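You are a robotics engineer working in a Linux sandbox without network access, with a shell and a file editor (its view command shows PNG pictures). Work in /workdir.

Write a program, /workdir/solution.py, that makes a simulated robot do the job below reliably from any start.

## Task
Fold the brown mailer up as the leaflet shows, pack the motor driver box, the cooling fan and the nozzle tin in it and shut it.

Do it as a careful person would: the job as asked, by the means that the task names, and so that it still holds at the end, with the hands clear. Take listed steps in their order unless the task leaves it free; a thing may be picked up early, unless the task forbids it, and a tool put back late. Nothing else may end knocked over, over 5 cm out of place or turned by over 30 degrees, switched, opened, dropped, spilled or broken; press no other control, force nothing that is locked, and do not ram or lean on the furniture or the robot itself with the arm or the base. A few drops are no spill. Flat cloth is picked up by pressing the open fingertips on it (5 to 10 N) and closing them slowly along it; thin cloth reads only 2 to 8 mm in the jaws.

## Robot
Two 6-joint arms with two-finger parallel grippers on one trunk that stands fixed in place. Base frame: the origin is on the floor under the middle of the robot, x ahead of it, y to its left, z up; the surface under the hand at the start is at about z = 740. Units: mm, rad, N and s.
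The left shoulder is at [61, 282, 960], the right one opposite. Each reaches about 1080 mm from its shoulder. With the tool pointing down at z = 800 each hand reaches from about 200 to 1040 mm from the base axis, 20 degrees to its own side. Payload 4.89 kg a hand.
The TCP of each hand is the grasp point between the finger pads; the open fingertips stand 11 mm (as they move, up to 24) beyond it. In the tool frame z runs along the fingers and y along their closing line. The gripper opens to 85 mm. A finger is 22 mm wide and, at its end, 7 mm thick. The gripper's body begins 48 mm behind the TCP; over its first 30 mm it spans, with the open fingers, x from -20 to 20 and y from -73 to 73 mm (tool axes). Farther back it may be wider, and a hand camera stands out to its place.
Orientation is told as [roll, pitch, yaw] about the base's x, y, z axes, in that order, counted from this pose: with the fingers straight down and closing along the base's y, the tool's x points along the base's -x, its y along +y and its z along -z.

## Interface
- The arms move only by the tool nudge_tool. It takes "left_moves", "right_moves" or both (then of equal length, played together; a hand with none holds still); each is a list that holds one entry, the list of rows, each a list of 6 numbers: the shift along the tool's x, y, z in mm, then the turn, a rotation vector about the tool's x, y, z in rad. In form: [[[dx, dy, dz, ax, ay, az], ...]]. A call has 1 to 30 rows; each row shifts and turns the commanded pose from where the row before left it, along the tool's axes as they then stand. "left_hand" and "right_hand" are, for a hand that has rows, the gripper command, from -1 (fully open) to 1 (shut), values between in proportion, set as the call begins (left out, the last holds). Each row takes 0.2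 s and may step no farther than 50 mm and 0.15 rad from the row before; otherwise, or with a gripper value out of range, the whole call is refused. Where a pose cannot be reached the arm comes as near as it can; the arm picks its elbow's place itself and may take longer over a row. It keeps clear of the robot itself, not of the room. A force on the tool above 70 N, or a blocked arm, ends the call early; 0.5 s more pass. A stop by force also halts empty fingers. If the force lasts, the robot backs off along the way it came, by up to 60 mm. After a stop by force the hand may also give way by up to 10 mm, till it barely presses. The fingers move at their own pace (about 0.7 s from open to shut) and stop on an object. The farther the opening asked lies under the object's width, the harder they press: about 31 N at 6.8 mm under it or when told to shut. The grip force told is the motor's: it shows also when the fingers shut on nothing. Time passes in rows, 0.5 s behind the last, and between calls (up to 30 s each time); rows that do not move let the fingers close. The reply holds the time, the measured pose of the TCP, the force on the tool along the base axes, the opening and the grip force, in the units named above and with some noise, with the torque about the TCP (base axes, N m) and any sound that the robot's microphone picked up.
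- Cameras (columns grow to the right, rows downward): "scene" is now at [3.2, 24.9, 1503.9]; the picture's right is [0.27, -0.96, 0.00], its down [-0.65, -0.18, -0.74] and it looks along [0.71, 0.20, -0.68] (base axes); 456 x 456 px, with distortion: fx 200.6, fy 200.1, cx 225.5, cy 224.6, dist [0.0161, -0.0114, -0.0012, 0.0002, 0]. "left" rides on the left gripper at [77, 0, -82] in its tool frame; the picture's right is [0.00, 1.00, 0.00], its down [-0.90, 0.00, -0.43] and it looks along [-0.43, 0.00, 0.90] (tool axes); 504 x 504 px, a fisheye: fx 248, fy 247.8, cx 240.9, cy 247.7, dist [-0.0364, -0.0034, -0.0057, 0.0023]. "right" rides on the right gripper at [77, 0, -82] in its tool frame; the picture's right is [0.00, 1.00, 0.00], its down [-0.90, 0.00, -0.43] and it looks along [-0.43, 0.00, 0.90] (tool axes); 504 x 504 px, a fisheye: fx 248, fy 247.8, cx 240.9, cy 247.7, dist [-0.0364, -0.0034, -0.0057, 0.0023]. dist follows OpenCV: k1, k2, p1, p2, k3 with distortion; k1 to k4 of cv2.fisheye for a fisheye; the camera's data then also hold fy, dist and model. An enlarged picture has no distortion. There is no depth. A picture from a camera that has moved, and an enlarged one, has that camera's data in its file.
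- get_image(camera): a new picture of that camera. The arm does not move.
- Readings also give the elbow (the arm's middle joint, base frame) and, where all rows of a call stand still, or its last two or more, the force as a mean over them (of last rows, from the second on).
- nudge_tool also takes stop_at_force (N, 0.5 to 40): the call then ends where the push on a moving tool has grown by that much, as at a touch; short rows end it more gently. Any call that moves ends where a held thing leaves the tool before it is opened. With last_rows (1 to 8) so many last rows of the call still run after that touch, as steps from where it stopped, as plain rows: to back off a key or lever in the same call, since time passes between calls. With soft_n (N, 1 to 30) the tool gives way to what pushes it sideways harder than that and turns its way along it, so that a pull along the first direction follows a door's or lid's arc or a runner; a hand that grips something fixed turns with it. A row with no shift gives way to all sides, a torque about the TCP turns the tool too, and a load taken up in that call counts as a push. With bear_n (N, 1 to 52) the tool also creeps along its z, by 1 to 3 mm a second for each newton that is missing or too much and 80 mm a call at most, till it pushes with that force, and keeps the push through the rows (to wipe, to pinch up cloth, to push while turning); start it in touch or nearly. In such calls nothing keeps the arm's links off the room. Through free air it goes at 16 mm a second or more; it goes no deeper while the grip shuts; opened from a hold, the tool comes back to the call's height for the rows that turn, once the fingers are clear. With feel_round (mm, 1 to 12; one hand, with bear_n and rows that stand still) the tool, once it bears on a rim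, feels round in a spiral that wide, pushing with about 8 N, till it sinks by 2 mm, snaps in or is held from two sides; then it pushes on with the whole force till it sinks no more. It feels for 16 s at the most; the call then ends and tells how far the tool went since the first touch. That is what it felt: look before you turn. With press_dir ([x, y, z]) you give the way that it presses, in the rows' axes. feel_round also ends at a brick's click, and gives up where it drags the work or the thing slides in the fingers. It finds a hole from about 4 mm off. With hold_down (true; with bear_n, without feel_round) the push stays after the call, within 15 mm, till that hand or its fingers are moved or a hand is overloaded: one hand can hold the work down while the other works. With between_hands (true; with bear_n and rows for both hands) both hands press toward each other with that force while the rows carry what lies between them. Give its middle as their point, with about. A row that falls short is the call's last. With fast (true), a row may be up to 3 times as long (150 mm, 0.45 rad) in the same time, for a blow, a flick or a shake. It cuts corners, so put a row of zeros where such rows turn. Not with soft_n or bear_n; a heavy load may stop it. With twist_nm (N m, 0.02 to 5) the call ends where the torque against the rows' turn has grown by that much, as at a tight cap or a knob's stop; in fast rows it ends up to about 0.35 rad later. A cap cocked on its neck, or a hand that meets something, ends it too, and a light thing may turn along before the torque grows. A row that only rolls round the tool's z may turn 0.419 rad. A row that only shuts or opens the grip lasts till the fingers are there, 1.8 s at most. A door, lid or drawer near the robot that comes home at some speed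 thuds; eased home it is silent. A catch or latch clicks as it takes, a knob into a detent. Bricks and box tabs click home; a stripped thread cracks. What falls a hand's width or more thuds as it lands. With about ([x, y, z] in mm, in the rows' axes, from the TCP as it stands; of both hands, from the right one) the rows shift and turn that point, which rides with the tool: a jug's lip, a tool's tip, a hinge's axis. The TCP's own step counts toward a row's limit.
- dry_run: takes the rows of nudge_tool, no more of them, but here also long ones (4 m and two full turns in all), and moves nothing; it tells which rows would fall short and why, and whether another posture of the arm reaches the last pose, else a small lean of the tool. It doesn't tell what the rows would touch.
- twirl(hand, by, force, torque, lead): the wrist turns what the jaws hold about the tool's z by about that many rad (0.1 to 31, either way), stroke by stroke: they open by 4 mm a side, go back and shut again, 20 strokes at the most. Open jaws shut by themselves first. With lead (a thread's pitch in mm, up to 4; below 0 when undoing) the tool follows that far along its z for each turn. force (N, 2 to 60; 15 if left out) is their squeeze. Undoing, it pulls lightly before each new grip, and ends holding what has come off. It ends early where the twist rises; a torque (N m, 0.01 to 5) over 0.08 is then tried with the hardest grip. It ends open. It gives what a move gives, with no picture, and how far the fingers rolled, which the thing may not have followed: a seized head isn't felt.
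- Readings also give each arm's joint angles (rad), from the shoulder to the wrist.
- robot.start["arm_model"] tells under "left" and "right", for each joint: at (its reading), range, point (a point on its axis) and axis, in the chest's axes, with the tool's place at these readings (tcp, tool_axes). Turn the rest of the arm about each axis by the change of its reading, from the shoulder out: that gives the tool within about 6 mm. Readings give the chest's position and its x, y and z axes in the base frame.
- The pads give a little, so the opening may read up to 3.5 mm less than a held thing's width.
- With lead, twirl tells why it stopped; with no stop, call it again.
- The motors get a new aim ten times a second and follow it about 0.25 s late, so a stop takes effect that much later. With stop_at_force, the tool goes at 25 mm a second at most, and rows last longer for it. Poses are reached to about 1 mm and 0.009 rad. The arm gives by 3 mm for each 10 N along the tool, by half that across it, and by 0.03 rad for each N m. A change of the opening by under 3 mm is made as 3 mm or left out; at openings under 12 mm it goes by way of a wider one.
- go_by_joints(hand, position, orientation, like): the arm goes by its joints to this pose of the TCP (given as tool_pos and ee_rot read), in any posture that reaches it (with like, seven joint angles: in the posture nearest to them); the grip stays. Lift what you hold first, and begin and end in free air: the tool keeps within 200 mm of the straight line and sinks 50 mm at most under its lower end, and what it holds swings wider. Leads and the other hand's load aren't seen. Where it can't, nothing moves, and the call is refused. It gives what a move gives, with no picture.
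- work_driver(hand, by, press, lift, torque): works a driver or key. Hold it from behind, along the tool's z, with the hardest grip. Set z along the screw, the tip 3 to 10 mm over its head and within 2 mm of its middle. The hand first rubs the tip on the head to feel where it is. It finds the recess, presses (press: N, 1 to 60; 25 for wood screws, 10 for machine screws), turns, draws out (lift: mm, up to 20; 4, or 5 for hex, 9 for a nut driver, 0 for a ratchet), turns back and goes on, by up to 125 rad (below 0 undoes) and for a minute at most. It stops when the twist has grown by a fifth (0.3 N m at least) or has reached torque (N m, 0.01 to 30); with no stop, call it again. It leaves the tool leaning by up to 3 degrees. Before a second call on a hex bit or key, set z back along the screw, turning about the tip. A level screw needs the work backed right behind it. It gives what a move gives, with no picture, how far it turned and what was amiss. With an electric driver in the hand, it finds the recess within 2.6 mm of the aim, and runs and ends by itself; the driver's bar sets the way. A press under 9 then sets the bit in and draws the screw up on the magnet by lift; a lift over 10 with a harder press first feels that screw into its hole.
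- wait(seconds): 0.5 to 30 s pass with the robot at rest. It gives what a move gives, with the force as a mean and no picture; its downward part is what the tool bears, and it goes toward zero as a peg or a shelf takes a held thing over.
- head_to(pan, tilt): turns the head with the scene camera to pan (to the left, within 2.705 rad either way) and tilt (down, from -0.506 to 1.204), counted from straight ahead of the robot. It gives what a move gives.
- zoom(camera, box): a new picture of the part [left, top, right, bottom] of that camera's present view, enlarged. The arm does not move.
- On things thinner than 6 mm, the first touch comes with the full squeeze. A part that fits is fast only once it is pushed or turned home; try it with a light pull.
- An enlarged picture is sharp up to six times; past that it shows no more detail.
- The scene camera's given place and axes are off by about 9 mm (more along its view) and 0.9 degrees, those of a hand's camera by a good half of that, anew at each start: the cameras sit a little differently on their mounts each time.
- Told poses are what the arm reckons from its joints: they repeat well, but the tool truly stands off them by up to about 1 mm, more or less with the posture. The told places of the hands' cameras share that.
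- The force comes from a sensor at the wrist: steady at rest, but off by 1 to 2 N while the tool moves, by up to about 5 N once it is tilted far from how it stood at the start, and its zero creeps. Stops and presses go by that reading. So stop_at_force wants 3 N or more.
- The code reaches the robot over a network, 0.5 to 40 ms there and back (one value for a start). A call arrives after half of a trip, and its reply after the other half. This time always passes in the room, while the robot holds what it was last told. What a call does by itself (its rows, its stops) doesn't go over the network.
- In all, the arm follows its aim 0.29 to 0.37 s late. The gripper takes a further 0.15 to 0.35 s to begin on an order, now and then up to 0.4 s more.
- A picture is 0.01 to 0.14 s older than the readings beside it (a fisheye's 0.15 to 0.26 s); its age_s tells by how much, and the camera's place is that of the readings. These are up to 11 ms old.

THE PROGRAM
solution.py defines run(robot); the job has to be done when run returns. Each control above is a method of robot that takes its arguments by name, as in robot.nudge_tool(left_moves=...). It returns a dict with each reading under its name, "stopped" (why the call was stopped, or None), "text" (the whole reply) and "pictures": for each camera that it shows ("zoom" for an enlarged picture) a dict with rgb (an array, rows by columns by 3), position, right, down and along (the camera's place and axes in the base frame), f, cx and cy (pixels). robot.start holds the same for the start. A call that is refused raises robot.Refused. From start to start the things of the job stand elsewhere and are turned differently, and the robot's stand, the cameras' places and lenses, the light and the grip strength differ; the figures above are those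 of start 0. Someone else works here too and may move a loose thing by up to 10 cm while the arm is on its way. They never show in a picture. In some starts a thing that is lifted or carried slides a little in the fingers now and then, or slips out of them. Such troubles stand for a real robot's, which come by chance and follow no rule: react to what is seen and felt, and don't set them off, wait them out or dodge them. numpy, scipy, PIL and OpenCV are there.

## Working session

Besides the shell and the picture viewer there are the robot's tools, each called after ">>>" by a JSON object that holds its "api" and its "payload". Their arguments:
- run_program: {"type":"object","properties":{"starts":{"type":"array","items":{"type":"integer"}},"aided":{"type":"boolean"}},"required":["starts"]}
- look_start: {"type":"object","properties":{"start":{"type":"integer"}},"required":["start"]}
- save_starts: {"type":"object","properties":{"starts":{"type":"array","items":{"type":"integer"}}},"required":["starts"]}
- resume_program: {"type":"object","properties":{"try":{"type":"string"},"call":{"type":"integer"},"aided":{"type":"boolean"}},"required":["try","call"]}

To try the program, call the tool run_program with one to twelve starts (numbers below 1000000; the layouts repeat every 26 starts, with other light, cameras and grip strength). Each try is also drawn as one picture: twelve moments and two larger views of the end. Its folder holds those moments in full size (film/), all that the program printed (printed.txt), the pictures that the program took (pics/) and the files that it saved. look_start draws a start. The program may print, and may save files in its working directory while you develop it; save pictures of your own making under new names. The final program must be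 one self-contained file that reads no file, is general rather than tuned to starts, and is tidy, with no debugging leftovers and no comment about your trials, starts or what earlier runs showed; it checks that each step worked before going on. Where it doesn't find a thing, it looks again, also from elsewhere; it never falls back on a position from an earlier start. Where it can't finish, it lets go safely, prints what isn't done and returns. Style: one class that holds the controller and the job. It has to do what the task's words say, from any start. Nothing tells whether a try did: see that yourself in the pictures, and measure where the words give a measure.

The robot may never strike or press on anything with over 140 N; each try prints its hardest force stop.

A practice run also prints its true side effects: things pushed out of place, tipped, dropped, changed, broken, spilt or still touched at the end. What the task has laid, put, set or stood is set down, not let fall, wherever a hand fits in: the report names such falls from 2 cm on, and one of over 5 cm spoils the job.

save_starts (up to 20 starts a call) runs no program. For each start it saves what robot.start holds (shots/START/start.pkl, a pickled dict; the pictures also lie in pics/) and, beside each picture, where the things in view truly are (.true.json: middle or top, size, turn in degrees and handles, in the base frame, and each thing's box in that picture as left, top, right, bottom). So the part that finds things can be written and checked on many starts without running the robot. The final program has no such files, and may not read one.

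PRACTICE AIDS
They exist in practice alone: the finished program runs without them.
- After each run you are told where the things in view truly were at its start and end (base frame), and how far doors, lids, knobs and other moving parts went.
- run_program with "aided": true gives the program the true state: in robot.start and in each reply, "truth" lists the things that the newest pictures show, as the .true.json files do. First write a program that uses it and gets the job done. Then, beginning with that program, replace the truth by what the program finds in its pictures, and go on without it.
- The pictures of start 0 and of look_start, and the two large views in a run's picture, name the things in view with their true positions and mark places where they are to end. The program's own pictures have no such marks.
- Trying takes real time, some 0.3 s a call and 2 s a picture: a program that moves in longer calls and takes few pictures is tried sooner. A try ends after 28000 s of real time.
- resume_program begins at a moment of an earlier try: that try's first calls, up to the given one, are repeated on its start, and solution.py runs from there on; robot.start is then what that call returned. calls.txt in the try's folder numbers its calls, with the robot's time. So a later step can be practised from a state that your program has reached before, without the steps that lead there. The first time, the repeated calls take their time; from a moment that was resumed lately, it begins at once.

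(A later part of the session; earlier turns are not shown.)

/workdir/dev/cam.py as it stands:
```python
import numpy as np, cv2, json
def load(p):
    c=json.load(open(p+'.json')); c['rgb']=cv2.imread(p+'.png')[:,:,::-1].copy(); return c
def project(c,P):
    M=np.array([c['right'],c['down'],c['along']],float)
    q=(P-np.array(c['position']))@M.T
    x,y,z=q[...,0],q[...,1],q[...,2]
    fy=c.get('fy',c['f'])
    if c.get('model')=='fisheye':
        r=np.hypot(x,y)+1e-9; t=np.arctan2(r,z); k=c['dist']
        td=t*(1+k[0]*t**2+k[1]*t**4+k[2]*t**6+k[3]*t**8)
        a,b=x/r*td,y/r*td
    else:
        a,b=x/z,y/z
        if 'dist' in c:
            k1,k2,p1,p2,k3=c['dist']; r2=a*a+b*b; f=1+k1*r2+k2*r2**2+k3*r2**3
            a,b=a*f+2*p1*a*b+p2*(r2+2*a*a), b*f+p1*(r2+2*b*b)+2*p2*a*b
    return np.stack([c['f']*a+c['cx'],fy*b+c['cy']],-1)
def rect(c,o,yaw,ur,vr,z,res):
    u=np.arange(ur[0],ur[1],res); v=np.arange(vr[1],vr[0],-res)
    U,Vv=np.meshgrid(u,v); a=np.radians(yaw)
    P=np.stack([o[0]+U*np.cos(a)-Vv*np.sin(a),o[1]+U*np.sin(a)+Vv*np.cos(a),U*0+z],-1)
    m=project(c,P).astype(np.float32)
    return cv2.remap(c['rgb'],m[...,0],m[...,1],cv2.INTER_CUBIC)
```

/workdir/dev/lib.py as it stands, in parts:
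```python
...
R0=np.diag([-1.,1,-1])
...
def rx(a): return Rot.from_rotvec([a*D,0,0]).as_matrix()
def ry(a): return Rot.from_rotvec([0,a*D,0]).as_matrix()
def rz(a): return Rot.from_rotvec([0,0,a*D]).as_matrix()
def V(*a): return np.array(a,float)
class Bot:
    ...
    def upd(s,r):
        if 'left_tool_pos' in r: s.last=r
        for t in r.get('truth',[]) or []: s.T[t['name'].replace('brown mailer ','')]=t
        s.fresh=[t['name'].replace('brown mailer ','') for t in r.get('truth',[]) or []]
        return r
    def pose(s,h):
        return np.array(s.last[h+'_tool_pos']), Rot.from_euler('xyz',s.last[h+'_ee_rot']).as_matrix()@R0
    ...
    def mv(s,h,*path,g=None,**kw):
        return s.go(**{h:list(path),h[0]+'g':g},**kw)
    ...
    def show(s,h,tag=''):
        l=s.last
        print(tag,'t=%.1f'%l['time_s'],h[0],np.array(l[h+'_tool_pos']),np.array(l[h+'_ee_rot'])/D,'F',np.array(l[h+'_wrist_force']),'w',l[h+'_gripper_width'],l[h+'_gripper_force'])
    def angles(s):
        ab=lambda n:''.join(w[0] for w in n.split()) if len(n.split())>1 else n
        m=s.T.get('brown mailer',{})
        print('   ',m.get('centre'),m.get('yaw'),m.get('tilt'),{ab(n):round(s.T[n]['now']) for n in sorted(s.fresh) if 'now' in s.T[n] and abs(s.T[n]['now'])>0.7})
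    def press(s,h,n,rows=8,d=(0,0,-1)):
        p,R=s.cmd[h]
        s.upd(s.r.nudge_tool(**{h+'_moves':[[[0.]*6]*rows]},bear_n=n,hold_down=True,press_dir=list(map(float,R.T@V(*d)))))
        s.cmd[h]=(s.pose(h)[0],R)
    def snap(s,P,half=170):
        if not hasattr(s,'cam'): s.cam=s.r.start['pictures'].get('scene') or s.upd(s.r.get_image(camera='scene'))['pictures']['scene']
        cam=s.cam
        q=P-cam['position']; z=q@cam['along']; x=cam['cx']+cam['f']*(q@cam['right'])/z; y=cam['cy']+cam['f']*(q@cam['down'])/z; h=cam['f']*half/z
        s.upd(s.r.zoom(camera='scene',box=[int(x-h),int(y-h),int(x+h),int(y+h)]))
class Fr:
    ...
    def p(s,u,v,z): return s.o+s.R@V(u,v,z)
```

>>> {"api": "run_program", "payload": {"starts": [5], "aided": true}}

```text
start 5: the program ran to its end; ended at 126 s after 42 calls; force stops 0; side effects: mailer is still touched; picture: runs/013_start5/film.png
truly, at the start (base frame, mm): brown mailer middle [739.0, 32.0, 741.0], turned -87.0 degrees; motor driver box middle [756.0, 411.0, 748.0], turned 102.0 degrees; brown mailer inside top [743.0, 32.0, 743.0], turned -87.0 degrees; cooling fan middle [908.0, -200.0, 748.0], turned -96.0 degrees; nozzle tin middle [820.0, -271.0, 748.0], turned 49.0 degrees; brown mailer left inner wall middle [730.0, 230.0, 741.0], turned to 0.0 degrees (shut 90.0, open 0.0); brown mailer left wall top middle [732.0, 193.0, 741.0], turned to 0.0 degrees (shut 90.0, open 0.0); brown mailer left outer wall middle [733.0, 155.0, 741.0], turned to -0.0 degrees (shut 90.0, open 0.0); brown mailer right inner wall middle [748.0, -166.0, 741.0], turned to 0.0 degrees (shut 90.0, open 0.0); brown mailer left front ear middle [644.0, 138.0, 741.0], turned to -0.0 degrees (shut 90.0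, open 0.0); brown mailer right wall top middle [746.0, -129.0, 741.0], turned to 0.0 degrees (shut 90.0, open 0.0); brown mailer right front ear middle [654.0, -82.0, 741.0], turned to -0.0 degrees (shut 90.0, open 0.0); brown mailer left back ear middle [824.0, 146.0, 741.0], turned to 0.0 degrees (shut 90.0, open 0.0); brown mailer right outer wall middle [744.0, -91.0, 741.0], turned to -0.0 degrees (shut 90.0, open 0.0); brown mailer front wall middle [648.0, 28.0, 741.0], turned to -0.0 degrees (shut 90.0, open 0.0); brown mailer left lid wing middle [914.0, 143.0, 741.0], turned to 0.0 degrees (shut 90.0, open 0.0)
truly, at the end (base frame, mm): brown mailer middle [743.0, 32.0, 741.0], turned -87.0 degrees; motor driver box middle [756.0, 411.0, 748.0], turned 102.0 degrees; brown mailer inside top [747.0, 32.0, 743.0], turned -87.0 degrees; cooling fan middle [908.0, -200.0, 748.0], turned -96.0 degrees; nozzle tin middle [820.0, -271.0, 748.0], turned 49.0 degrees; brown mailer back wall middle [834.0, 38.0, 741.0], turned to 0.0 degrees (shut 90.0, open 0.0); brown mailer front wall middle [653.0, 26.0, 749.0], turned to 12.6 degrees (shut 90.0, open 0.0); brown mailer left outer wall middle [736.0, 155.0, 742.0], turned to 0.6 degrees (shut 90.0, open 0.0); brown mailer right front ear middle [661.0, -83.0, 749.0], turned to 0.0 degrees (shut 90.0, open 0.0); brown mailer left back ear middle [826.0, 147.0, 742.0], turned to 0.1 degrees (shut 90.0, open 0.0); brown mailer left wall top middle [733.0, 193.0, 742.0], turned to -0.1 degrees (shut 90.0, open 0.0); brown mailer left front ear middle [648.0, 136.0, 749.0], turned to 0.0 degrees (shut 90.0, open 0.0); brown mailer lid middle [923.0, 43.0, 742.0], turned to -0.0 degrees (shut 90.0, open 0.0); brown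 mailer right back ear middle [839.0, -72.0, 742.0], turned to 0.1 degrees (shut 90.0, open 0.0); brown mailer right outer wall middle [750.0, -91.0, 742.0], turned to 0.1 degrees (shut 90.0, open 0.0); brown mailer left lid wing middle [917.0, 145.0, 742.0], turned to 0.0 degrees (shut 90.0, open 0.0)
truly, parts that move: brown mailer left inner wall turns from 90 (shut) to 0 (open) degrees: 0 at the start, 0 to 0 on the way, 0 at the end; brown mailer left wall top turns from 90 (shut) to 0 (open) degrees: 0 at the start, -0.1 to 0 on the way, -0.1 at the end; brown mailer left outer wall turns from 90 (shut) to 0 (open) degrees: -0 at the start, -0 to 0.7 on the way, 0.6 at the end; brown mailer right inner wall turns from 90 (shut) to 0 (open) degrees: 0 at the start, 0 to 0 on the way, 0 at the end; brown mailer left front ear turns from 90 (shut) to 0 (open) degrees: -0 at the start, -0 to -0 on the way, 0 at the end; brown mailer right wall top turns from 90 (shut) to 0 (open) degrees: 0 at the start, -0.1 to 0 on the way, -0.1 at the end; brown mailer right front ear turns from 90 (shut) to 0 (open) degrees: -0 at the start, -0 to -0 on the way, 0 at the end; brown mailer left back ear turns from 90 (shut) to 0 (open) degrees: 0 at the start, 0 to 0.1 on the way, 0.1 at the end
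 t=8.4 r [613.6 -14.6 762.3] [ 0.4  0.1 92.6] F [-7.5 -1.7  1. ] w 0.0 22.8
 t=9.3 r [613.6 -14.6 762.3] [ 0.4  0.1 92.6] F [-7.4 -1.9  0.6] w 0.0 22.2
4.7 t=11.4 r [614.5 -14.9 768. ] [ 0.6  0.1 92.7] F [-9.5 -1.7 -0.9] w 0.0 23.1
12.6 t=12.9 r [616.2 -14.8 777.6] [ 0.6  0.2 92.6] F [-9.1 -3.3 -0.9] w 0.0 23.1
20.6 t=14.4 r [619.6 -14.9 786.6] [ 0.7  0.3 92.6] F [-11.   -3.2   0.4] w 0.0 22.8
29.3 t=15.9 r [623.6 -14.4 796.2] [ 0.6  0.3 92.6] F [-9.  -3.1  0.1] w 0.0 23.1
36.1 t=17.4 r [629.  -13.2 805.3] [ 0.3  0.  92.6] F [-5.9 -0.2  0.7] w 0.0 22.9
12.6 t=18.9 r [638.1 -13.  811.6] [-0.1  0.  92.6] F [-0.9  1.1  0.4] w 0.0 22.6
12.6 t=20.5 r [647.7 -12.2 815.4] [-0.1  0.  92.6] F [-0.6  0.3  0. ] w 0.0 22.9
12.6 t=22.5 r [602.1 -14.6 818. ] [-0.1  0.  92.6] F [-0.7  0.4  0.1] w 0.0 22.4
12.6
(75, 12.6) t=32.9 r [666.  -11.9 808.1] [-0.1  0.  92.6] F [-0.6  0.5 -0.3] w 0.0 22.7
[-0.69, 0.48, -0.14]
  back 12.6 12.6 [-0.74, 0.61, -0.26]
(90, 12.6) t=45.4 r [677.1 -11.  807.9] [-0.1  0.  92.6] F [-0.7  1.2  0.1] w 0.0 23.0
[-0.62, 1.3, 0.02]
  back 12.6 12.6 [0.34, 0.6, 0.13]
(105, 12.6) t=58.3 r [688.3 -10.5 808.2] [-0.1  0.  92.6] F [-0.6  0.7 -0.5] w 0.0 23.1
[-0.86, 0.91, -0.39]
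  back 12.6 12.6 [-0.33, 0.99, -0.15]
(120, 12.6) t=71.8 r [702.   -9.9 808.6] [-0.1  0.  92.6] F [-0.4  0.8 -0.1] w 0.0 23.3
[-0.36, 0.95, -0.1]
  back 12.6 12.6 [0.19, 0.45, -0.18]
(135, 12.6) t=85.9 r [715.3  -8.9 803.5] [-0.1  0.  92.6] F [-0.7  0.9 -0.3] w 0.0 22.7
[-0.81, 0.86, -0.1]
  back 12.6 12.6 [0.23, 0.0, -0.04]
12.6
```

```bash
cd /workdir; sed -n 8,14p runs/013_start5/calls.txt; cat > dev/e5.py <<'E'
def run(robot):
    b=Bot(robot); f=Fr(b,-87.0)
    RR=rz(93)@R0
    Rr=lambda u,v,z:(f.p(u,v,z)-RR[:,2]*23.7,RR)
    U=40
    fw=lambda: (b.T['front wall']['now'] if 'front wall' in b.fresh else None)
    b.mv('right',Rr(U,-145,55),Rr(U,-145,5),Rr(U,-120,5),Rr(U,-112,10),step=10); b.show('right',fw())
    for A,z in ((45,25),(60,35),(75,45),(90,45),(105,45),(120,45),(135,40)):
        v=-56.5-6.5-1.5-(z-1.4)/math.tan(A*D)
        a0=fw(); vs=-56.5-14-20/math.tan(a0*D)
        b.mv('right',Rr(U,vs,15),Rr(U,v,z),step=6); b.upd(robot.wait(seconds=0.5)); b.show('right',(A,fw())); print(b.last.get('right_mean force'))
        b.mv('right',Rr(U,-140,z),step=10);a=fw()
        b.upd(robot.wait(seconds=5)); print('  back',a,fw(),b.last.get('right_mean force')); 
        b.mv('right',Rr(U,-140,10))
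    b.upd(robot.wait(seconds=30)); print(fw())
    b.snap(f.p(0,-40,20))
E
cat dev/lib.py dev/e5.py > solution.py
```

```text
8 15.9 s nudge_tool
9 17.4 s nudge_tool
10 18.9 s nudge_tool
11 20.5 s nudge_tool
12 20.5 s zoom
13 22.5 s nudge_tool
14 28.1 s wait
```

>>> {"api": "resume_program", "payload": {"try": "013_start5", "call": 11, "aided": true}}

```text
start 5: the program ran to its end; ended at 162 s after 39 calls; force stops 1, the hardest at 70 N; side effects: mailer is still touched; picture: runs/014_start5/film.png
truly, at the start (base frame, mm): brown mailer middle [739.0, 32.0, 741.0], turned -87.0 degrees; motor driver box middle [756.0, 411.0, 748.0], turned 102.0 degrees; brown mailer inside top [743.0, 32.0, 743.0], turned -87.0 degrees; cooling fan middle [908.0, -200.0, 748.0], turned -96.0 degrees; nozzle tin middle [820.0, -271.0, 748.0], turned 49.0 degrees; brown mailer left inner wall middle [730.0, 230.0, 741.0], turned to 0.0 degrees (shut 90.0, open 0.0); brown mailer left wall top middle [732.0, 193.0, 741.0], turned to 0.0 degrees (shut 90.0, open 0.0); brown mailer left outer wall middle [733.0, 155.0, 741.0], turned to -0.0 degrees (shut 90.0, open 0.0); brown mailer right inner wall middle [748.0, -166.0, 741.0], turned to 0.0 degrees (shut 90.0, open 0.0); brown mailer left front ear middle [644.0, 138.0, 741.0], turned to -0.0 degrees (shut 90.0, open 0.0); brown mailer right wall top middle [746.0, -129.0, 741.0], turned to 0.0 degrees (shut 90.0, open 0.0); brown mailer right front ear middle [654.0, -82.0, 741.0], turned to -0.0 degrees (shut 90.0, open 0.0); brown mailer left back ear middle [824.0, 146.0, 741.0], turned to 0.0 degrees (shut 90.0, open 0.0); brown mailer right outer wall middle [744.0, -91.0, 741.0],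 turned to -0.0 degrees (shut 90.0, open 0.0); brown mailer front wall middle [648.0, 28.0, 741.0], turned to -0.0 degrees (shut 90.0, open 0.0); brown mailer left lid wing middle [914.0, 143.0, 741.0], turned to 0.0 degrees (shut 90.0, open 0.0)
truly, at the end (base frame, mm): brown mailer middle [751.0, 32.0, 741.0], turned -85.0 degrees; motor driver box middle [756.0, 411.0, 748.0], turned 102.0 degrees; brown mailer inside top [755.0, 32.0, 743.0], turned -85.0 degrees; cooling fan middle [908.0, -200.0, 748.0], turned -96.0 degrees; nozzle tin middle [820.0, -271.0, 748.0], turned 49.0 degrees; brown mailer front wall middle [661.0, 24.0, 748.0], turned to 11.8 degrees (shut 90.0, open 0.0); brown mailer back wall middle [842.0, 40.0, 742.0], turned to 0.0 degrees (shut 90.0, open 0.0); brown mailer left outer wall middle [740.0, 154.0, 742.0], turned to 0.1 degrees (shut 90.0, open 0.0); brown mailer right front ear middle [672.0, -86.0, 748.0], turned to 0.0 degrees (shut 90.0, open 0.0); brown mailer left back ear middle [830.0, 149.0, 742.0], turned to 0.2 degrees (shut 90.0, open 0.0); brown mailer left wall top middle [737.0, 192.0, 742.0], turned to -0.1 degrees (shut 90.0, open 0.0); brown mailer left front ear middle [653.0, 134.0, 748.0], turned to -0.0 degrees (shut 90.0, open 0.0); brown mailer right back ear middle [850.0, -70.0, 742.0], turned to 0.4 degrees (shut 90.0, open 0.0); brown mailer right outer wall middle [762.0, -91.0, 742.0], turned to 0.3 degrees (shut 90.0, open 0.0); brown mailer lid middle [931.0, 48.0, 742.0], turned to -0.0 degrees (shut 90.0, open 0.0); brown mailer left inner wall middle [733.0, 229.0, 742.0], turned to -0.1 degrees (shut 90.0, open 0.0)
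truly, parts that move: brown mailer left inner wall turns from 90 (shut) to 0 (open) degrees: 0 at the start, -0.1 to 0 on the way, -0.1 at the end; brown mailer left wall top turns from 90 (shut) to 0 (open) degrees: 0 at the start, -0.1 to 0 on the way, -0.1 at the end; brown mailer left outer wall turns from 90 (shut) to 0 (open) degrees: -0 at the start, -0 to 0.7 on the way, 0.1 at the end; brown mailer right inner wall turns from 90 (shut) to 0 (open) degrees: 0 at the start, 0 to 0 on the way, 0 at the end; brown mailer left front ear turns from 90 (shut) to 0 (open) degrees: -0 at the start, -0 to -0 on the way, -0 at the end; brown mailer right wall top turns from 90 (shut) to 0 (open) degrees: 0 at the start, -0.1 to 0 on the way, -0.1 at the end; brown mailer right front ear turns from 90 (shut) to 0 (open) degrees: -0 at the start, -0 to -0 on the way, 0 at the end; brown mailer left back ear turns from 90 (shut) to 0 (open) degrees: 0 at the start, 0 to 0.2 on the way, 0.2 at the end
STOP stopped in row 14 (left hand): the force on the tool passed its limit at 70 N (the reading
11.7 t=23.7 r [610.9 -15.3 767.1] [ 0.5  0.1 93.2] F [-0.4  0.2 -0.4] w 0.0 23.4
(45, 11.7) t=29.4 r [656.3 -12.6 788.8] [ 0.   0.  93.2] F [-1.3  0.2  0. ] w 0.0 23.4
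[-0.94, 0.29, -0.08]
  back 11.7 11.7 [0.16, 0.61, 0.25]
(60, 11.7) t=43.5 r [659.2 -12.2 797.9] [ 0.   0.  93.2] F [-0.8  0.8 -0.1] w 0.0 23.1
[-0.93, 0.99, -0.03]
  back 11.7 11.8 [0.25, 1.07, 0.48]
(75, 11.8) t=58.0 r [666.7 -11.9 808.2] [ 0.   0.  93.2] F [-1.   0.9  0.3] w 0.0 22.4
[-1.22, 0.67, 0.13]
  back 11.8 11.8 [0.13, 0.11, 0.22]
(90, 11.8) t=72.9 r [679.3 -11.6 808.8] [ 0.   0.  93.2] F [0.  0.3 0.4] w 0.0 23.1
[-0.43, 0.43, 0.32]
  back 11.8 11.8 [0.03, 0.52, -0.17]
(105, 11.8) t=88.4 r [691.9 -10.8 809. ] [ 0.   0.  93.2] F [-1.1  1.2 -0.6] w 0.0 22.7
[-0.96, 1.02, -0.45]
  back 11.8 11.8 [-0.14, 0.87, 0.03]
(120, 11.8) t=104.5 r [706.4 -10.  810.2] [ 0.   0.  93.2] F [-0.3  1.2  0.3] w 0.0 23.2
[-0.54, 1.25, 0.17]
  back 11.8 11.8 [0.59, 0.54, -0.22]
(135, 11.8) t=121.4 r [718.3  -9.1 803.8] [ 0.   0.  93.2] F [-0.6  0.7  0. ] w 0.0 22.9
[-0.56, 0.7, -0.08]
  back 11.8 11.8 [-0.29, -0.07, 0.22]
11.8
```

```bash
cd /workdir; cat > dev/e5.py <<'E'
def run(robot):
    b=Bot(robot); f=Fr(b,-87.0)
    RR=rz(3)@ry(-55)@R0
    Rr=lambda u,v,z:(f.p(u,v,z)-RR[:,2]*23.7,RR)
    U=45
    fw=lambda: (b.T['front wall']['now'] if 'front wall' in b.fresh else None)
    b.mv('right',(f.p(U,-170,90),None),Rr(U,-160,45),Rr(U,-140,5),Rr(U,-120,5),step=15); b.show('right',fw())
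    b.mv('right',Rr(U,-112,12),Rr(U,-100,25),step=6); b.show('right',fw())
    if fw()<20: return
    for A,z in ((45,35),(60,40),(75,45),(90,45),(105,45),(120,45),(135,38)):
        v=-56.5-8-(z-1.4)/math.tan(A*D)
        b.mv('right',Rr(U,v,z),step=6); b.upd(robot.wait(seconds=0.5)); b.show('right',(A,fw())); print(b.last.get('right_mean force'))
        b.mv('right',Rr(U,-140,15),step=10);a=fw()
        b.upd(robot.wait(seconds=5)); print('  back',a,fw(),b.last.get('right_mean force')); 
    b.upd(robot.wait(seconds=30)); print(fw())
    b.snap(f.p(0,-40,20))
E
cat dev/lib.py dev/e5.py > solution.py
```

```text
(no output)
```

>>> {"api": "resume_program", "payload": {"try": "013_start5", "call": 11, "aided": true}}

```text
start 5: the program ran to its end; ended at 146 s after 33 calls; force stops 0; side effects: mailer is still touched; picture: runs/015_start5/film.png
truly, at the start (base frame, mm): brown mailer middle [739.0, 32.0, 741.0], turned -87.0 degrees; motor driver box middle [756.0, 411.0, 748.0], turned 102.0 degrees; brown mailer inside top [743.0, 32.0, 743.0], turned -87.0 degrees; cooling fan middle [908.0, -200.0, 748.0], turned -96.0 degrees; nozzle tin middle [820.0, -271.0, 748.0], turned 49.0 degrees; brown mailer left inner wall middle [730.0, 230.0, 741.0], turned to 0.0 degrees (shut 90.0, open 0.0); brown mailer left wall top middle [732.0, 193.0, 741.0], turned to 0.0 degrees (shut 90.0, open 0.0); brown mailer left outer wall middle [733.0, 155.0, 741.0], turned to -0.0 degrees (shut 90.0, open 0.0); brown mailer right inner wall middle [748.0, -166.0, 741.0], turned to 0.0 degrees (shut 90.0, open 0.0); brown mailer left front ear middle [644.0, 138.0, 741.0], turned to -0.0 degrees (shut 90.0, open 0.0); brown mailer right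 wall top middle [746.0, -129.0, 741.0], turned to 0.0 degrees (shut 90.0, open 0.0); brown mailer right front ear middle [654.0, -82.0, 741.0], turned to -0.0 degrees (shut 90.0, open 0.0); brown mailer left back ear middle [824.0, 146.0, 741.0], turned to 0.0 degrees (shut 90.0, open 0.0); brown mailer right outer wall middle [744.0, -91.0, 741.0], turned to -0.0 degrees (shut 90.0, open 0.0); brown mailer front wall middle [648.0, 28.0, 741.0], turned to -0.0 degrees (shut 90.0, open 0.0); brown mailer left lid wing middle [914.0, 143.0, 741.0], turned to 0.0 degrees (shut 90.0, open 0.0)
truly, at the end (base frame, mm): brown mailer middle [749.0, 32.0, 741.0], turned -83.0 degrees; motor driver box middle [756.0, 411.0, 748.0], turned 102.0 degrees; brown mailer inside top [753.0, 32.0, 743.0], turned -83.0 degrees; cooling fan middle [908.0, -200.0, 748.0], turned -96.0 degrees; nozzle tin middle [820.0, -271.0, 748.0], turned 49.0 degrees; brown mailer back wall middle [839.0, 43.0, 742.0], turned to 0.0 degrees (shut 90.0, open 0.0); brown mailer left outer wall middle [734.0, 154.0, 742.0], turned to 0.1 degrees (shut 90.0, open 0.0); brown mailer left back ear middle [825.0, 152.0, 742.0], turned to 0.1 degrees (shut 90.0, open 0.0); brown mailer front wall middle [678.0, 23.0, 772.0], turned to 63.5 degrees (shut 90.0, open 0.0); brown mailer right front ear middle [691.0, -86.0, 771.0], turned to 0.0 degrees (shut 90.0, open 0.0); brown mailer left front ear middle [665.0, 132.0, 771.0], turned to 0.0 degrees (shut 90.0, open 0.0); brown mailer left wall top middle [729.0, 191.0, 742.0], turned to -0.1 degrees (shut 90.0, open 0.0); brown mailer right back ear middle [851.0, -67.0, 742.0], turned to 0.5 degrees (shut 90.0, open 0.0); brown mailer lid middle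 [928.0, 53.0, 742.0], turned to -0.1 degrees (shut 90.0, open 0.0); brown mailer right outer wall middle [764.0, -90.0, 742.0], turned to 0.5 degrees (shut 90.0, open 0.0); brown mailer left inner wall middle [725.0, 228.0, 742.0], turned to -0.1 degrees (shut 90.0, open 0.0)
truly, parts that move: brown mailer left inner wall turns from 90 (shut) to 0 (open) degrees: 0 at the start, -0.1 to 0 on the way, -0.1 at the end; brown mailer left wall top turns from 90 (shut) to 0 (open) degrees: 0 at the start, -0.1 to 0 on the way, -0.1 at the end; brown mailer left outer wall turns from 90 (shut) to 0 (open) degrees: -0 at the start, -0 to 0.7 on the way, 0.1 at the end; brown mailer right inner wall turns from 90 (shut) to 0 (open) degrees: 0 at the start, 0 to 0 on the way, 0 at the end; brown mailer left front ear turns from 90 (shut) to 0 (open) degrees: -0 at the start, -0 to -0 on the way, 0 at the end; brown mailer right wall top turns from 90 (shut) to 0 (open) degrees: 0 at the start, -0.4 to 0 on the way, -0.4 at the end; brown mailer right front ear turns from 90 (shut) to 0 (open) degrees: -0 at the start, -0 to -0 on the way, 0 at the end; brown mailer left back ear turns from 90 (shut) to 0 (open) degrees: 0 at the start, 0 to 0.1 on the way, 0.1 at the end
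17.3 t=26.7 r [606.9 -20.6 758.8] [ -0.5 -55.    3.5] F [-1.2  2.7 -0.3] w 0.0 19.4
40.8 t=28.4 r [625.7 -19.6 777.2] [ -0.6 -54.8   3.6] F [-5.1  1.7 -2.7] w 0.0 19.6
(45, 51.9) t=30.6 r [628.6 -19.5 788.9] [ -0.5 -54.8   3.6] F [-1.3  2.5 -4. ] w 0.0 18.5
[-1.57, 2.63, -4.51]
  back 24.1 24.1 [0.06, 2.96, 0.27]
(60, 47.8) t=41.5 r [631.7 -19.2 804.3] [ -0.4 -55.8   3.4] F [-25.1  -3.2  23.2] w 0.0 19.0
[-25.33, -3.56, 23.0]
  back 24.0 24.0 [0.42, 2.93, -0.54]
(75, 61.2) t=53.1 r [643.8 -17.1 812.7] [  0.1 -56.5   3.1] F [-20.4   0.1  28.2] w 0.0 18.9
[-20.31, -0.18, 28.13]
  back 26.4 26.4 [-0.58, 3.23, 0.77]
(90, 78.3) t=65.5 r [660.7 -17.4 797.7] [ -0.2 -54.8   3.4] F [-3.4  2.7  0.2] w 0.0 19.0
[-3.54, 2.63, 0.04]
  back 39.1 39.1 [0.14, 2.94, -0.37]
(105, 91.6) t=78.5 r [672.6 -16.8 798.9] [ -0.2 -54.9   3.4] F [-4.1  2.7 -0.4] w 0.0 19.4
[-4.01, 2.87, -0.49]
  back 46.7 46.7 [0.04, 2.62, -0.27]
(120, 106.1) t=92.1 r [686.2 -16.1 799. ] [ -0.2 -54.9   3.4] F [-4.1  3.4  0.2] w 0.0 19.4
[-3.89, 3.37, 0.04]
  back 54.9 54.9 [0.13, 2.97, -0.27]
(135, 120.0) t=106.3 r [697.6 -15.4 793.2] [ -0.2 -55.    3.4] F [-3.2  2.5  0. ] w 0.0 19.2
[-3.17, 2.38, 0.01]
  back 63.5 63.5 [0.39, 2.67, -0.48]
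63.5
```

```bash
cd /workdir
cat > dev/e6.py <<'E'
def run(robot):
    b=Bot(robot); f=Fr(b,-83.0)
    RR=rz(7)@R0; RL=rz(7)@R0
    Rr=lambda u,v,z:(f.p(u,v,z)-RR[:,2]*23.7,RR)
    L=lambda u,v,z:(f.p(u,v,z)-RL[:,2]*11,RL)
    U=45
    fw=lambda: (b.T['front wall']['now'] if 'front wall' in b.fresh else None)
    b.mv('left',(b.pose('left')[0]+V(0,0,30),None),L(-180,20,60),L(-180,20,8),g=-1); b.press('left',20); b.show('left')
    b.mv('right',(f.p(U,-170,90),None),Rr(U,-130,45),step=30)
    def arc(a,r=55):
        # tip pushes on outer face at radius r
        return Rr(U,-56.5-r*math.cos(a*D)-(11 if a<100 else 8),max(3,r*math.sin(a*D)+(0 if a<90 else 2.5)))
    for A,w in ((120,0.5),(120,0.5),(120,30),(150,0.5),(165,0.5),(175,0.5),(180,0.5)):
        pts=[arc(a) for a in range(60,A+1,15 if A!=175 else 5)]
        b.mv('right',*pts,step=15); b.upd(robot.wait(seconds=w)); b.show('right',(A,w,fw()))
        b.mv('right',*pts[::-1],Rr(U,-130,45),step=25); print('  back',fw())
    b.angles()
    b.snap(f.p(0,-40,20))
    b.mv('right',Rr(U,-130,145),Rr(300,-130,245))
    for n in (5,10,20):
        b.press('left',n); p,R=b.cmd['left']
        b.mv('left',(p+V(-15,0,0),R),step=3); b.show('left',n); b.angles()
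E
cat dev/lib.py dev/e6.py > solution.py
```

```text
(no output)
```

>>> {"api": "resume_program", "payload": {"try": "015_start5", "call": 42, "aided": true}}

```text
start 5: the program ran to its end; ended at 246 s after 33 calls; force stops 0; side effects: mailer left side is still touched; mailer left inner is still touched; picture: runs/016_start5/film.png
truly, at the start (base frame, mm): brown mailer middle [739.0, 32.0, 741.0], turned -87.0 degrees; motor driver box middle [756.0, 411.0, 748.0], turned 102.0 degrees; brown mailer inside top [743.0, 32.0, 743.0], turned -87.0 degrees; cooling fan middle [908.0, -200.0, 748.0], turned -96.0 degrees; nozzle tin middle [820.0, -271.0, 748.0], turned 49.0 degrees; brown mailer left inner wall middle [730.0, 230.0, 741.0], turned to 0.0 degrees (shut 90.0, open 0.0); brown mailer left wall top middle [732.0, 193.0, 741.0], turned to 0.0 degrees (shut 90.0, open 0.0); brown mailer left outer wall middle [733.0, 155.0, 741.0], turned to -0.0 degrees (shut 90.0, open 0.0); brown mailer right inner wall middle [748.0, -166.0, 741.0], turned to 0.0 degrees (shut 90.0, open 0.0); brown mailer left front ear middle [644.0, 138.0, 741.0], turned to -0.0 degrees (shut 90.0, open 0.0); brown mailer right wall top middle [746.0, -129.0, 741.0], turned to 0.0 degrees (shut 90.0, open 0.0); brown mailer right front ear middle [654.0, -82.0, 741.0], turned to -0.0 degrees (shut 90.0, open 0.0); brown mailer left back ear middle [824.0, 146.0, 741.0], turned to 0.0 degrees (shut 90.0, open 0.0); brown mailer right outer wall middle [744.0, -91.0, 741.0], turned to -0.0 degrees (shut 90.0, open 0.0); brown mailer front wall middle [648.0, 28.0, 741.0], turned to -0.0 degrees (shut 90.0, open 0.0); brown mailer left lid wing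 middle [914.0, 143.0, 741.0], turned to 0.0 degrees (shut 90.0, open 0.0)
truly, at the end (base frame, mm): brown mailer middle [729.0, 36.0, 741.0], turned -77.0 degrees; motor driver box middle [756.0, 411.0, 748.0], turned 102.0 degrees; brown mailer inside top [733.0, 37.0, 743.0], turned -77.0 degrees; cooling fan middle [908.0, -200.0, 748.0], turned -96.0 degrees; nozzle tin middle [820.0, -271.0, 748.0], turned 49.0 degrees; brown mailer left wall top middle [693.0, 193.0, 741.0], turned to 0.2 degrees (shut 90.0, open 0.0); brown mailer left inner wall middle [685.0, 229.0, 741.0], turned to -0.2 degrees (shut 90.0, open 0.0); brown mailer left outer wall middle [702.0, 156.0, 741.0], turned to -0.0 degrees (shut 90.0, open 0.0); brown mailer left back ear middle [792.0, 163.0, 742.0], turned to 0.6 degrees (shut 90.0, open 0.0); brown mailer left front ear middle [641.0, 127.0, 774.0], turned to -19.5 degrees (shut 90.0, open 0.0); brown mailer left lid wing middle [882.0, 176.0, 742.0], turned to 0.5 degrees (shut 90.0, open 0.0); brown mailer front wall middle [673.0, 23.0, 776.0], turned to 89.1 degrees (shut 90.0, open 0.0); brown mailer back wall middle [818.0, 56.0, 742.0], turned to 0.0 degrees (shut 90.0, open 0.0); brown mailer lid middle [905.0, 76.0, 742.0], turned to -0.0 degrees (shut 90.0, open 0.0); brown mailer right front ear middle [689.0, -85.0, 774.0], turned to -19.5 degrees (shut 90.0, open 0.0); brown mailer right back ear middle [841.0, -52.0, 742.0], turned to 0.6 degrees (shut 90.0, open 0.0)
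truly, parts that move: brown mailer left inner wall turns from 90 (shut) to 0 (open) degrees: 0 at the start, -0.7 to 0 on the way, -0.2 at the end; brown mailer left wall top turns from 90 (shut) to 0 (open) degrees: 0 at the start, -0.1 to 0.7 on the way, 0.2 at the end; brown mailer left outer wall turns from 90 (shut) to 0 (open) degrees: -0 at the start, -0.1 to 0.7 on the way, -0 at the end; brown mailer right inner wall turns from 90 (shut) to 0 (open) degrees: 0 at the start, 0 to 0 on the way, 0 at the end; brown mailer left front ear turns from 90 (shut) to 0 (open) degrees: -0 at the start, -39.2 to -0 on the way, -19.5 at the end; brown mailer right wall top turns from 90 (shut) to 0 (open) degrees: 0 at the start, -0.4 to 0.1 on the way, -0.1 at the end; brown mailer right front ear turns from 90 (shut) to 0 (open) degrees: -0 at the start, -39.2 to -0 on the way, -19.5 at the end; brown mailer left back ear turns from 90 (shut) to 0 (open) degrees: 0 at the start, 0 to 0.6 on the way, 0.6 at the end
 t=150.1 l [743.1 210.7 753. ] [0.5 0.3 7.2] F [-4.8  0.2 19.6] w 86.1 0.8
(120, 0.5, 122.1) t=156.2 r [717.3 -17.8 814.2] [0.  0.1 6.7] F [-2.4  0.   1.1] w 0.0 18.7
  back 67.7
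(120, 0.5, 122.3) t=161.6 r [717.9 -17.6 814.5] [0.1 0.1 6.8] F [-2.4  1.3  1.6] w 0.0 19.0
  back 69.7
(120, 30, 121.8) t=196.6 r [718.  -17.4 814.9] [0.  0.1 6.8] F [-2.4 -0.3  0.3] w 0.0 19.3
  back 71.7
(150, 0.5, 143.2) t=202.4 r [738.9 -14.6 800.4] [ 0.1 -0.3  6.8] F [-4.1  0.6 10.5] w 0.0 19.5
  back 79.3
(165, 0.5, 147.4) t=208.9 r [744.9 -14.  794.7] [ 0.1 -0.8  6.8] F [-5.8 -0.9 25.7] w 0.0 19.2
  back 83.7
(175, 0.5, 151.6) t=218.5 r [746.5 -13.2 789.5] [ 0.2 -1.1  6.8] F [-7.7 -0.7 32.9] w 0.0 19.4
  back 87.8
(180, 0.5, 153.4) t=228.6 r [747.2 -12.8 786.1] [ 0.2 -1.1  6.8] F [-9.3 -0.9 35.2] w 0.0 18.6
  back 89.5
    [765.0, 35.0, 742.0] -78.0 0 {'fw': 90, 'lfe': -20, 'rfe': -20}
5 t=238.3 l [728.9 211.7 752.5] [1.  0.4 7.3] F [1.7 0.8 5.6] w 86.8 2.2
    [754.0, 34.0, 742.0] -78.0 0 {'fw': 89, 'lfe': -20, 'rfe': -20}
10 t=242.3 l [714.4 211.9 752.2] [0.9 0.3 7.3] F [3.6 1.3 9.2] w 87.2 2.9
    [742.0, 35.0, 741.0] -77.0 0 {'fw': 89, 'lfe': -20, 'rfe': -20}
20 t=246.4 l [700.8 211.5 750.9] [0.3 0.  7.4] F [ 5.7 -1.  15.6] w 88.0 3.1
    [729.0, 36.0, 741.0] -77.0 0 {'fw': 89, 'lfe': -20, 'rfe': -20}
```

```bash
cd /workdir
cat > /tmp/t.py <<'E'
import sys; sys.path.insert(0,'dev')
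from cam import *
out=[]
for n in ('006','010','019'):
    c=load(f'runs/007_start5/pics/{n}_zoom')
    x=np.arange(-130,130,0.5); z=np.arange(-170,40,0.5)
    X,Z=np.meshgrid(x,z)
    P=np.stack([599.8-X,X*0-120.3,923.7-Z],-1)
    m=project(c,P).astype(np.float32); im=cv2.remap(c['rgb'],m[...,0],m[...,1],cv2.INTER_CUBIC)[:,:,::-1]
    im=(255*(im/255.)**0.55).astype(np.uint8).copy()
    for a in range(-120,130,20): cv2.line(im,((a+130)*2,0),((a+130)*2,420),(0,200,200),1); cv2.putText(im,str(a),((a+130)*2-12,415),0,0.35,(255,0,0),1)
    for a in range(-160,40,20): cv2.line(im,(0,(a+170)*2),(520,(a+170)*2),(0,200,200),1); cv2.putText(im,str(a),(0,(a+170)*2),0,0.35,(255,0,0),1)
    out.append(im)
cv2.imwrite('/tmp/a.png',np.hstack(out))
E
python3 /tmp/t.py
cat > dev/e6.py <<'E'
def run(robot):
    b=Bot(robot); f=Fr(b,-83.0)
    RR=rz(7)@R0; RL=rz(7)@rx(-20)@rz(-90)@R0
    Rr=lambda u,v,z:(f.p(u,v,z)-RR[:,2]*23.7,RR)
    L=lambda u,v,z:(f.p(u,v,z)-RL[:,2]*11,RL)
    U=45
    fw=lambda: (b.T['front wall']['now'] if 'front wall' in b.fresh else None)
    b.mv('left',(b.pose('left')[0]+V(0,0,30),None),L(-150,0,60),L(-150,0,12),g=-1); b.press('left',35); b.show('left')
    b.mv('right',(f.p(U,-170,90),None),Rr(U,-130,45),step=30)
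    def arc(a,r=55):
        return Rr(U,-56.5-r*math.cos(a*D)-(11 if a<100 else 8),max(3,r*math.sin(a*D)+(0 if a<90 else 2.5)))
    pts=[arc(a) for a in range(60,121,15)]
    def cyc(n,lo):
        b.mv('right',*pts,step=25); a=fw()
        for i in range(n-1): b.mv('right',*pts[lo:][::-1],*pts[lo:],step=25)
        b.mv('right',*pts[::-1],Rr(U,-130,45),step=25); print(n,lo,a,'  back',fw(),b.T['brown mailer']['centre'])
    for n,lo in ((1,0),(1,0),(1,0),(6,3),(1,0),(6,2),(1,0),(6,0),(6,0),(10,0)): cyc(n,lo)
    b.upd(robot.wait(seconds=30)); b.upd(robot.wait(seconds=30));print(fw())
E
cat dev/lib.py dev/e6.py > solution.py
```

```text
(no output)
```

View /tmp/a.png

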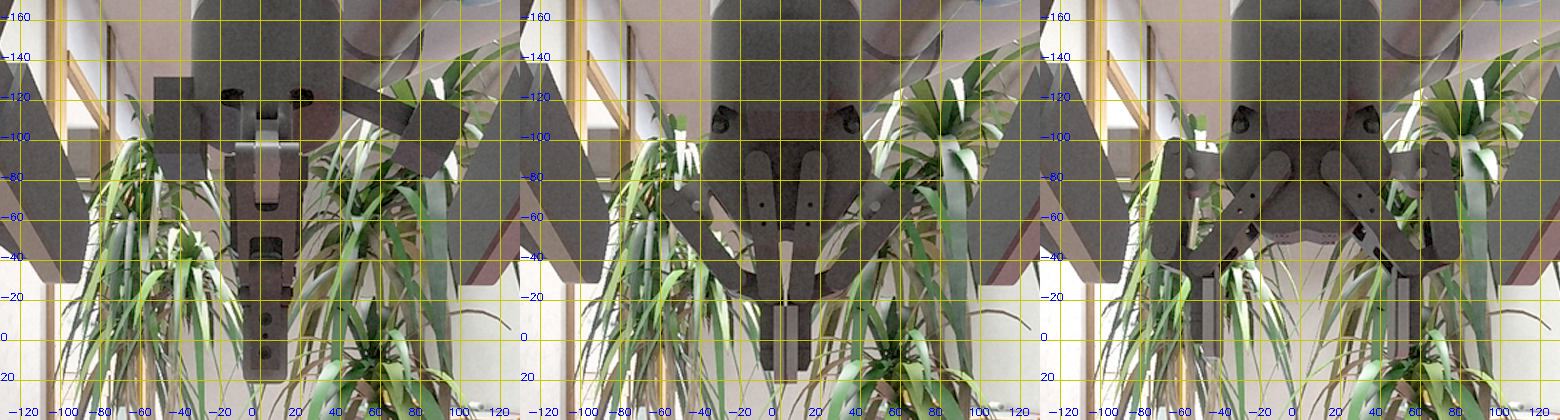

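>>> {"api": "resume_program", "payload": {"try": "015_start5", "call": 42, "aided": true}}

```text
start 5: the program ran to its end; ended at 324 s after 54 calls; force stops 0; side effects: mailer left side is still touched; mailer left roll is still touched; picture: runs/017_start5/film.png
truly, at the start (base frame, mm): brown mailer middle [739.0, 32.0, 741.0], turned -87.0 degrees; motor driver box middle [756.0, 411.0, 748.0], turned 102.0 degrees; brown mailer inside top [743.0, 32.0, 743.0], turned -87.0 degrees; cooling fan middle [908.0, -200.0, 748.0], turned -96.0 degrees; nozzle tin middle [820.0, -271.0, 748.0], turned 49.0 degrees; brown mailer left inner wall middle [730.0, 230.0, 741.0], turned to 0.0 degrees (shut 90.0, open 0.0); brown mailer left wall top middle [732.0, 193.0, 741.0], turned to 0.0 degrees (shut 90.0, open 0.0); brown mailer left outer wall middle [733.0, 155.0, 741.0], turned to -0.0 degrees (shut 90.0, open 0.0); brown mailer right inner wall middle [748.0, -166.0, 741.0], turned to 0.0 degrees (shut 90.0, open 0.0); brown mailer left front ear middle [644.0, 138.0, 741.0], turned to -0.0 degrees (shut 90.0, open 0.0); brown mailer right wall top middle [746.0, -129.0, 741.0], turned to 0.0 degrees (shut 90.0, open 0.0); brown mailer right front ear middle [654.0, -82.0, 741.0], turned to -0.0 degrees (shut 90.0, open 0.0); brown mailer left back ear middle [824.0, 146.0, 741.0], turned to 0.0 degrees (shut 90.0, open 0.0); brown mailer right outer wall middle [744.0, -91.0, 741.0], turned to -0.0 degrees (shut 90.0, open 0.0); brown mailer front wall middle [648.0, 28.0, 741.0], turned to -0.0 degrees (shut 90.0, open 0.0); brown mailer left lid wing middle [914.0, 143.0, 741.0], turned to 0.0 degrees (shut 90.0, open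 0.0)
truly, at the end (base frame, mm): brown mailer middle [750.0, 32.0, 742.0], turned -83.0 degrees; motor driver box middle [756.0, 411.0, 748.0], turned 102.0 degrees; brown mailer inside top [754.0, 33.0, 743.0], turned -83.0 degrees; cooling fan middle [908.0, -200.0, 748.0], turned -96.0 degrees; nozzle tin middle [820.0, -271.0, 748.0], turned 49.0 degrees; brown mailer left wall top middle [730.0, 192.0, 741.0], turned to 0.7 degrees (shut 90.0, open 0.0); brown mailer left outer wall middle [735.0, 154.0, 741.0], turned to -0.1 degrees (shut 90.0, open 0.0); brown mailer left inner wall middle [725.0, 229.0, 742.0], turned to 0.3 degrees (shut 90.0, open 0.0); brown mailer left front ear middle [670.0, 133.0, 773.0], turned to 0.0 degrees (shut 90.0, open 0.0); brown mailer front wall middle [684.0, 24.0, 774.0], turned to 71.7 degrees (shut 90.0, open 0.0); brown mailer right front ear middle [698.0, -85.0, 773.0], turned to 0.0 degrees (shut 90.0, open 0.0); brown mailer left back ear middle [825.0, 153.0, 742.0], turned to 0.2 degrees (shut 90.0, open 0.0); brown mailer right outer wall middle [766.0, -90.0, 742.0], turned to 0.2 degrees (shut 90.0, open 0.0); brown mailer back wall middle [841.0, 44.0, 742.0], turned to -0.0 degrees (shut 90.0, open 0.0); brown mailer right wall top middle [771.0, -127.0, 742.0], turned to -0.1 degrees (shut 90.0, open 0.0); brown mailer left lid wing middle [916.0, 157.0, 742.0], turned to 0.3 degrees (shut 90.0, open 0.0)
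truly, parts that move: brown mailer left inner wall turns from 90 (shut) to 0 (open) degrees: 0 at the start, -0.1 to 0.3 on the way, 0.3 at the end; brown mailer left wall top turns from 90 (shut) to 0 (open) degrees: 0 at the start, -0.1 to 0.8 on the way, 0.7 at the end; brown mailer left outer wall turns from 90 (shut) to 0 (open) degrees: -0 at the start, -0.1 to 0.1 on the way, -0.1 at the end; brown mailer right inner wall turns from 90 (shut) to 0 (open) degrees: 0 at the start, 0 to 0 on the way, 0 at the end; brown mailer left front ear turns from 90 (shut) to 0 (open) degrees: -0 at the start, -0 to -0 on the way, 0 at the end; brown mailer right wall top turns from 90 (shut) to 0 (open) degrees: 0 at the start, -0.3 to 0 on the way, -0.1 at the end; brown mailer right front ear turns from 90 (shut) to 0 (open) degrees: -0 at the start, -0 to -0 on the way, 0 at the end; brown mailer left back ear turns from 90 (shut) to 0 (open) degrees: 0 at the start, 0 to 0.2 on the way, 0.2 at the end
 t=151.3 l [727.4 182.7 755.5] [ -0.4 -19.1 -82.6] F [-7.5 -1.8 34.8] w 86.1 1.2
1 0 123.3   back 66.2 [748.0, 32.0, 742.0]
1 0 123.2   back 67.9 [749.0, 32.0, 742.0]
1 0 123.3   back 69.1 [749.0, 32.0, 742.0]
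6 3 122.9   back 71.4 [749.0, 32.0, 742.0]
1 0 122.7   back 71.5 [749.0, 32.0, 742.0]
6 2 122.4   back 71.7 [750.0, 32.0, 742.0]
1 0 122.0   back 71.7 [750.0, 32.0, 742.0]
6 0 122.4   back 71.8 [750.0, 32.0, 742.0]
6 0 121.9   back 71.8 [750.0, 32.0, 742.0]
10 0 121.6   back 71.8 [751.0, 32.0, 742.0]
71.7
```

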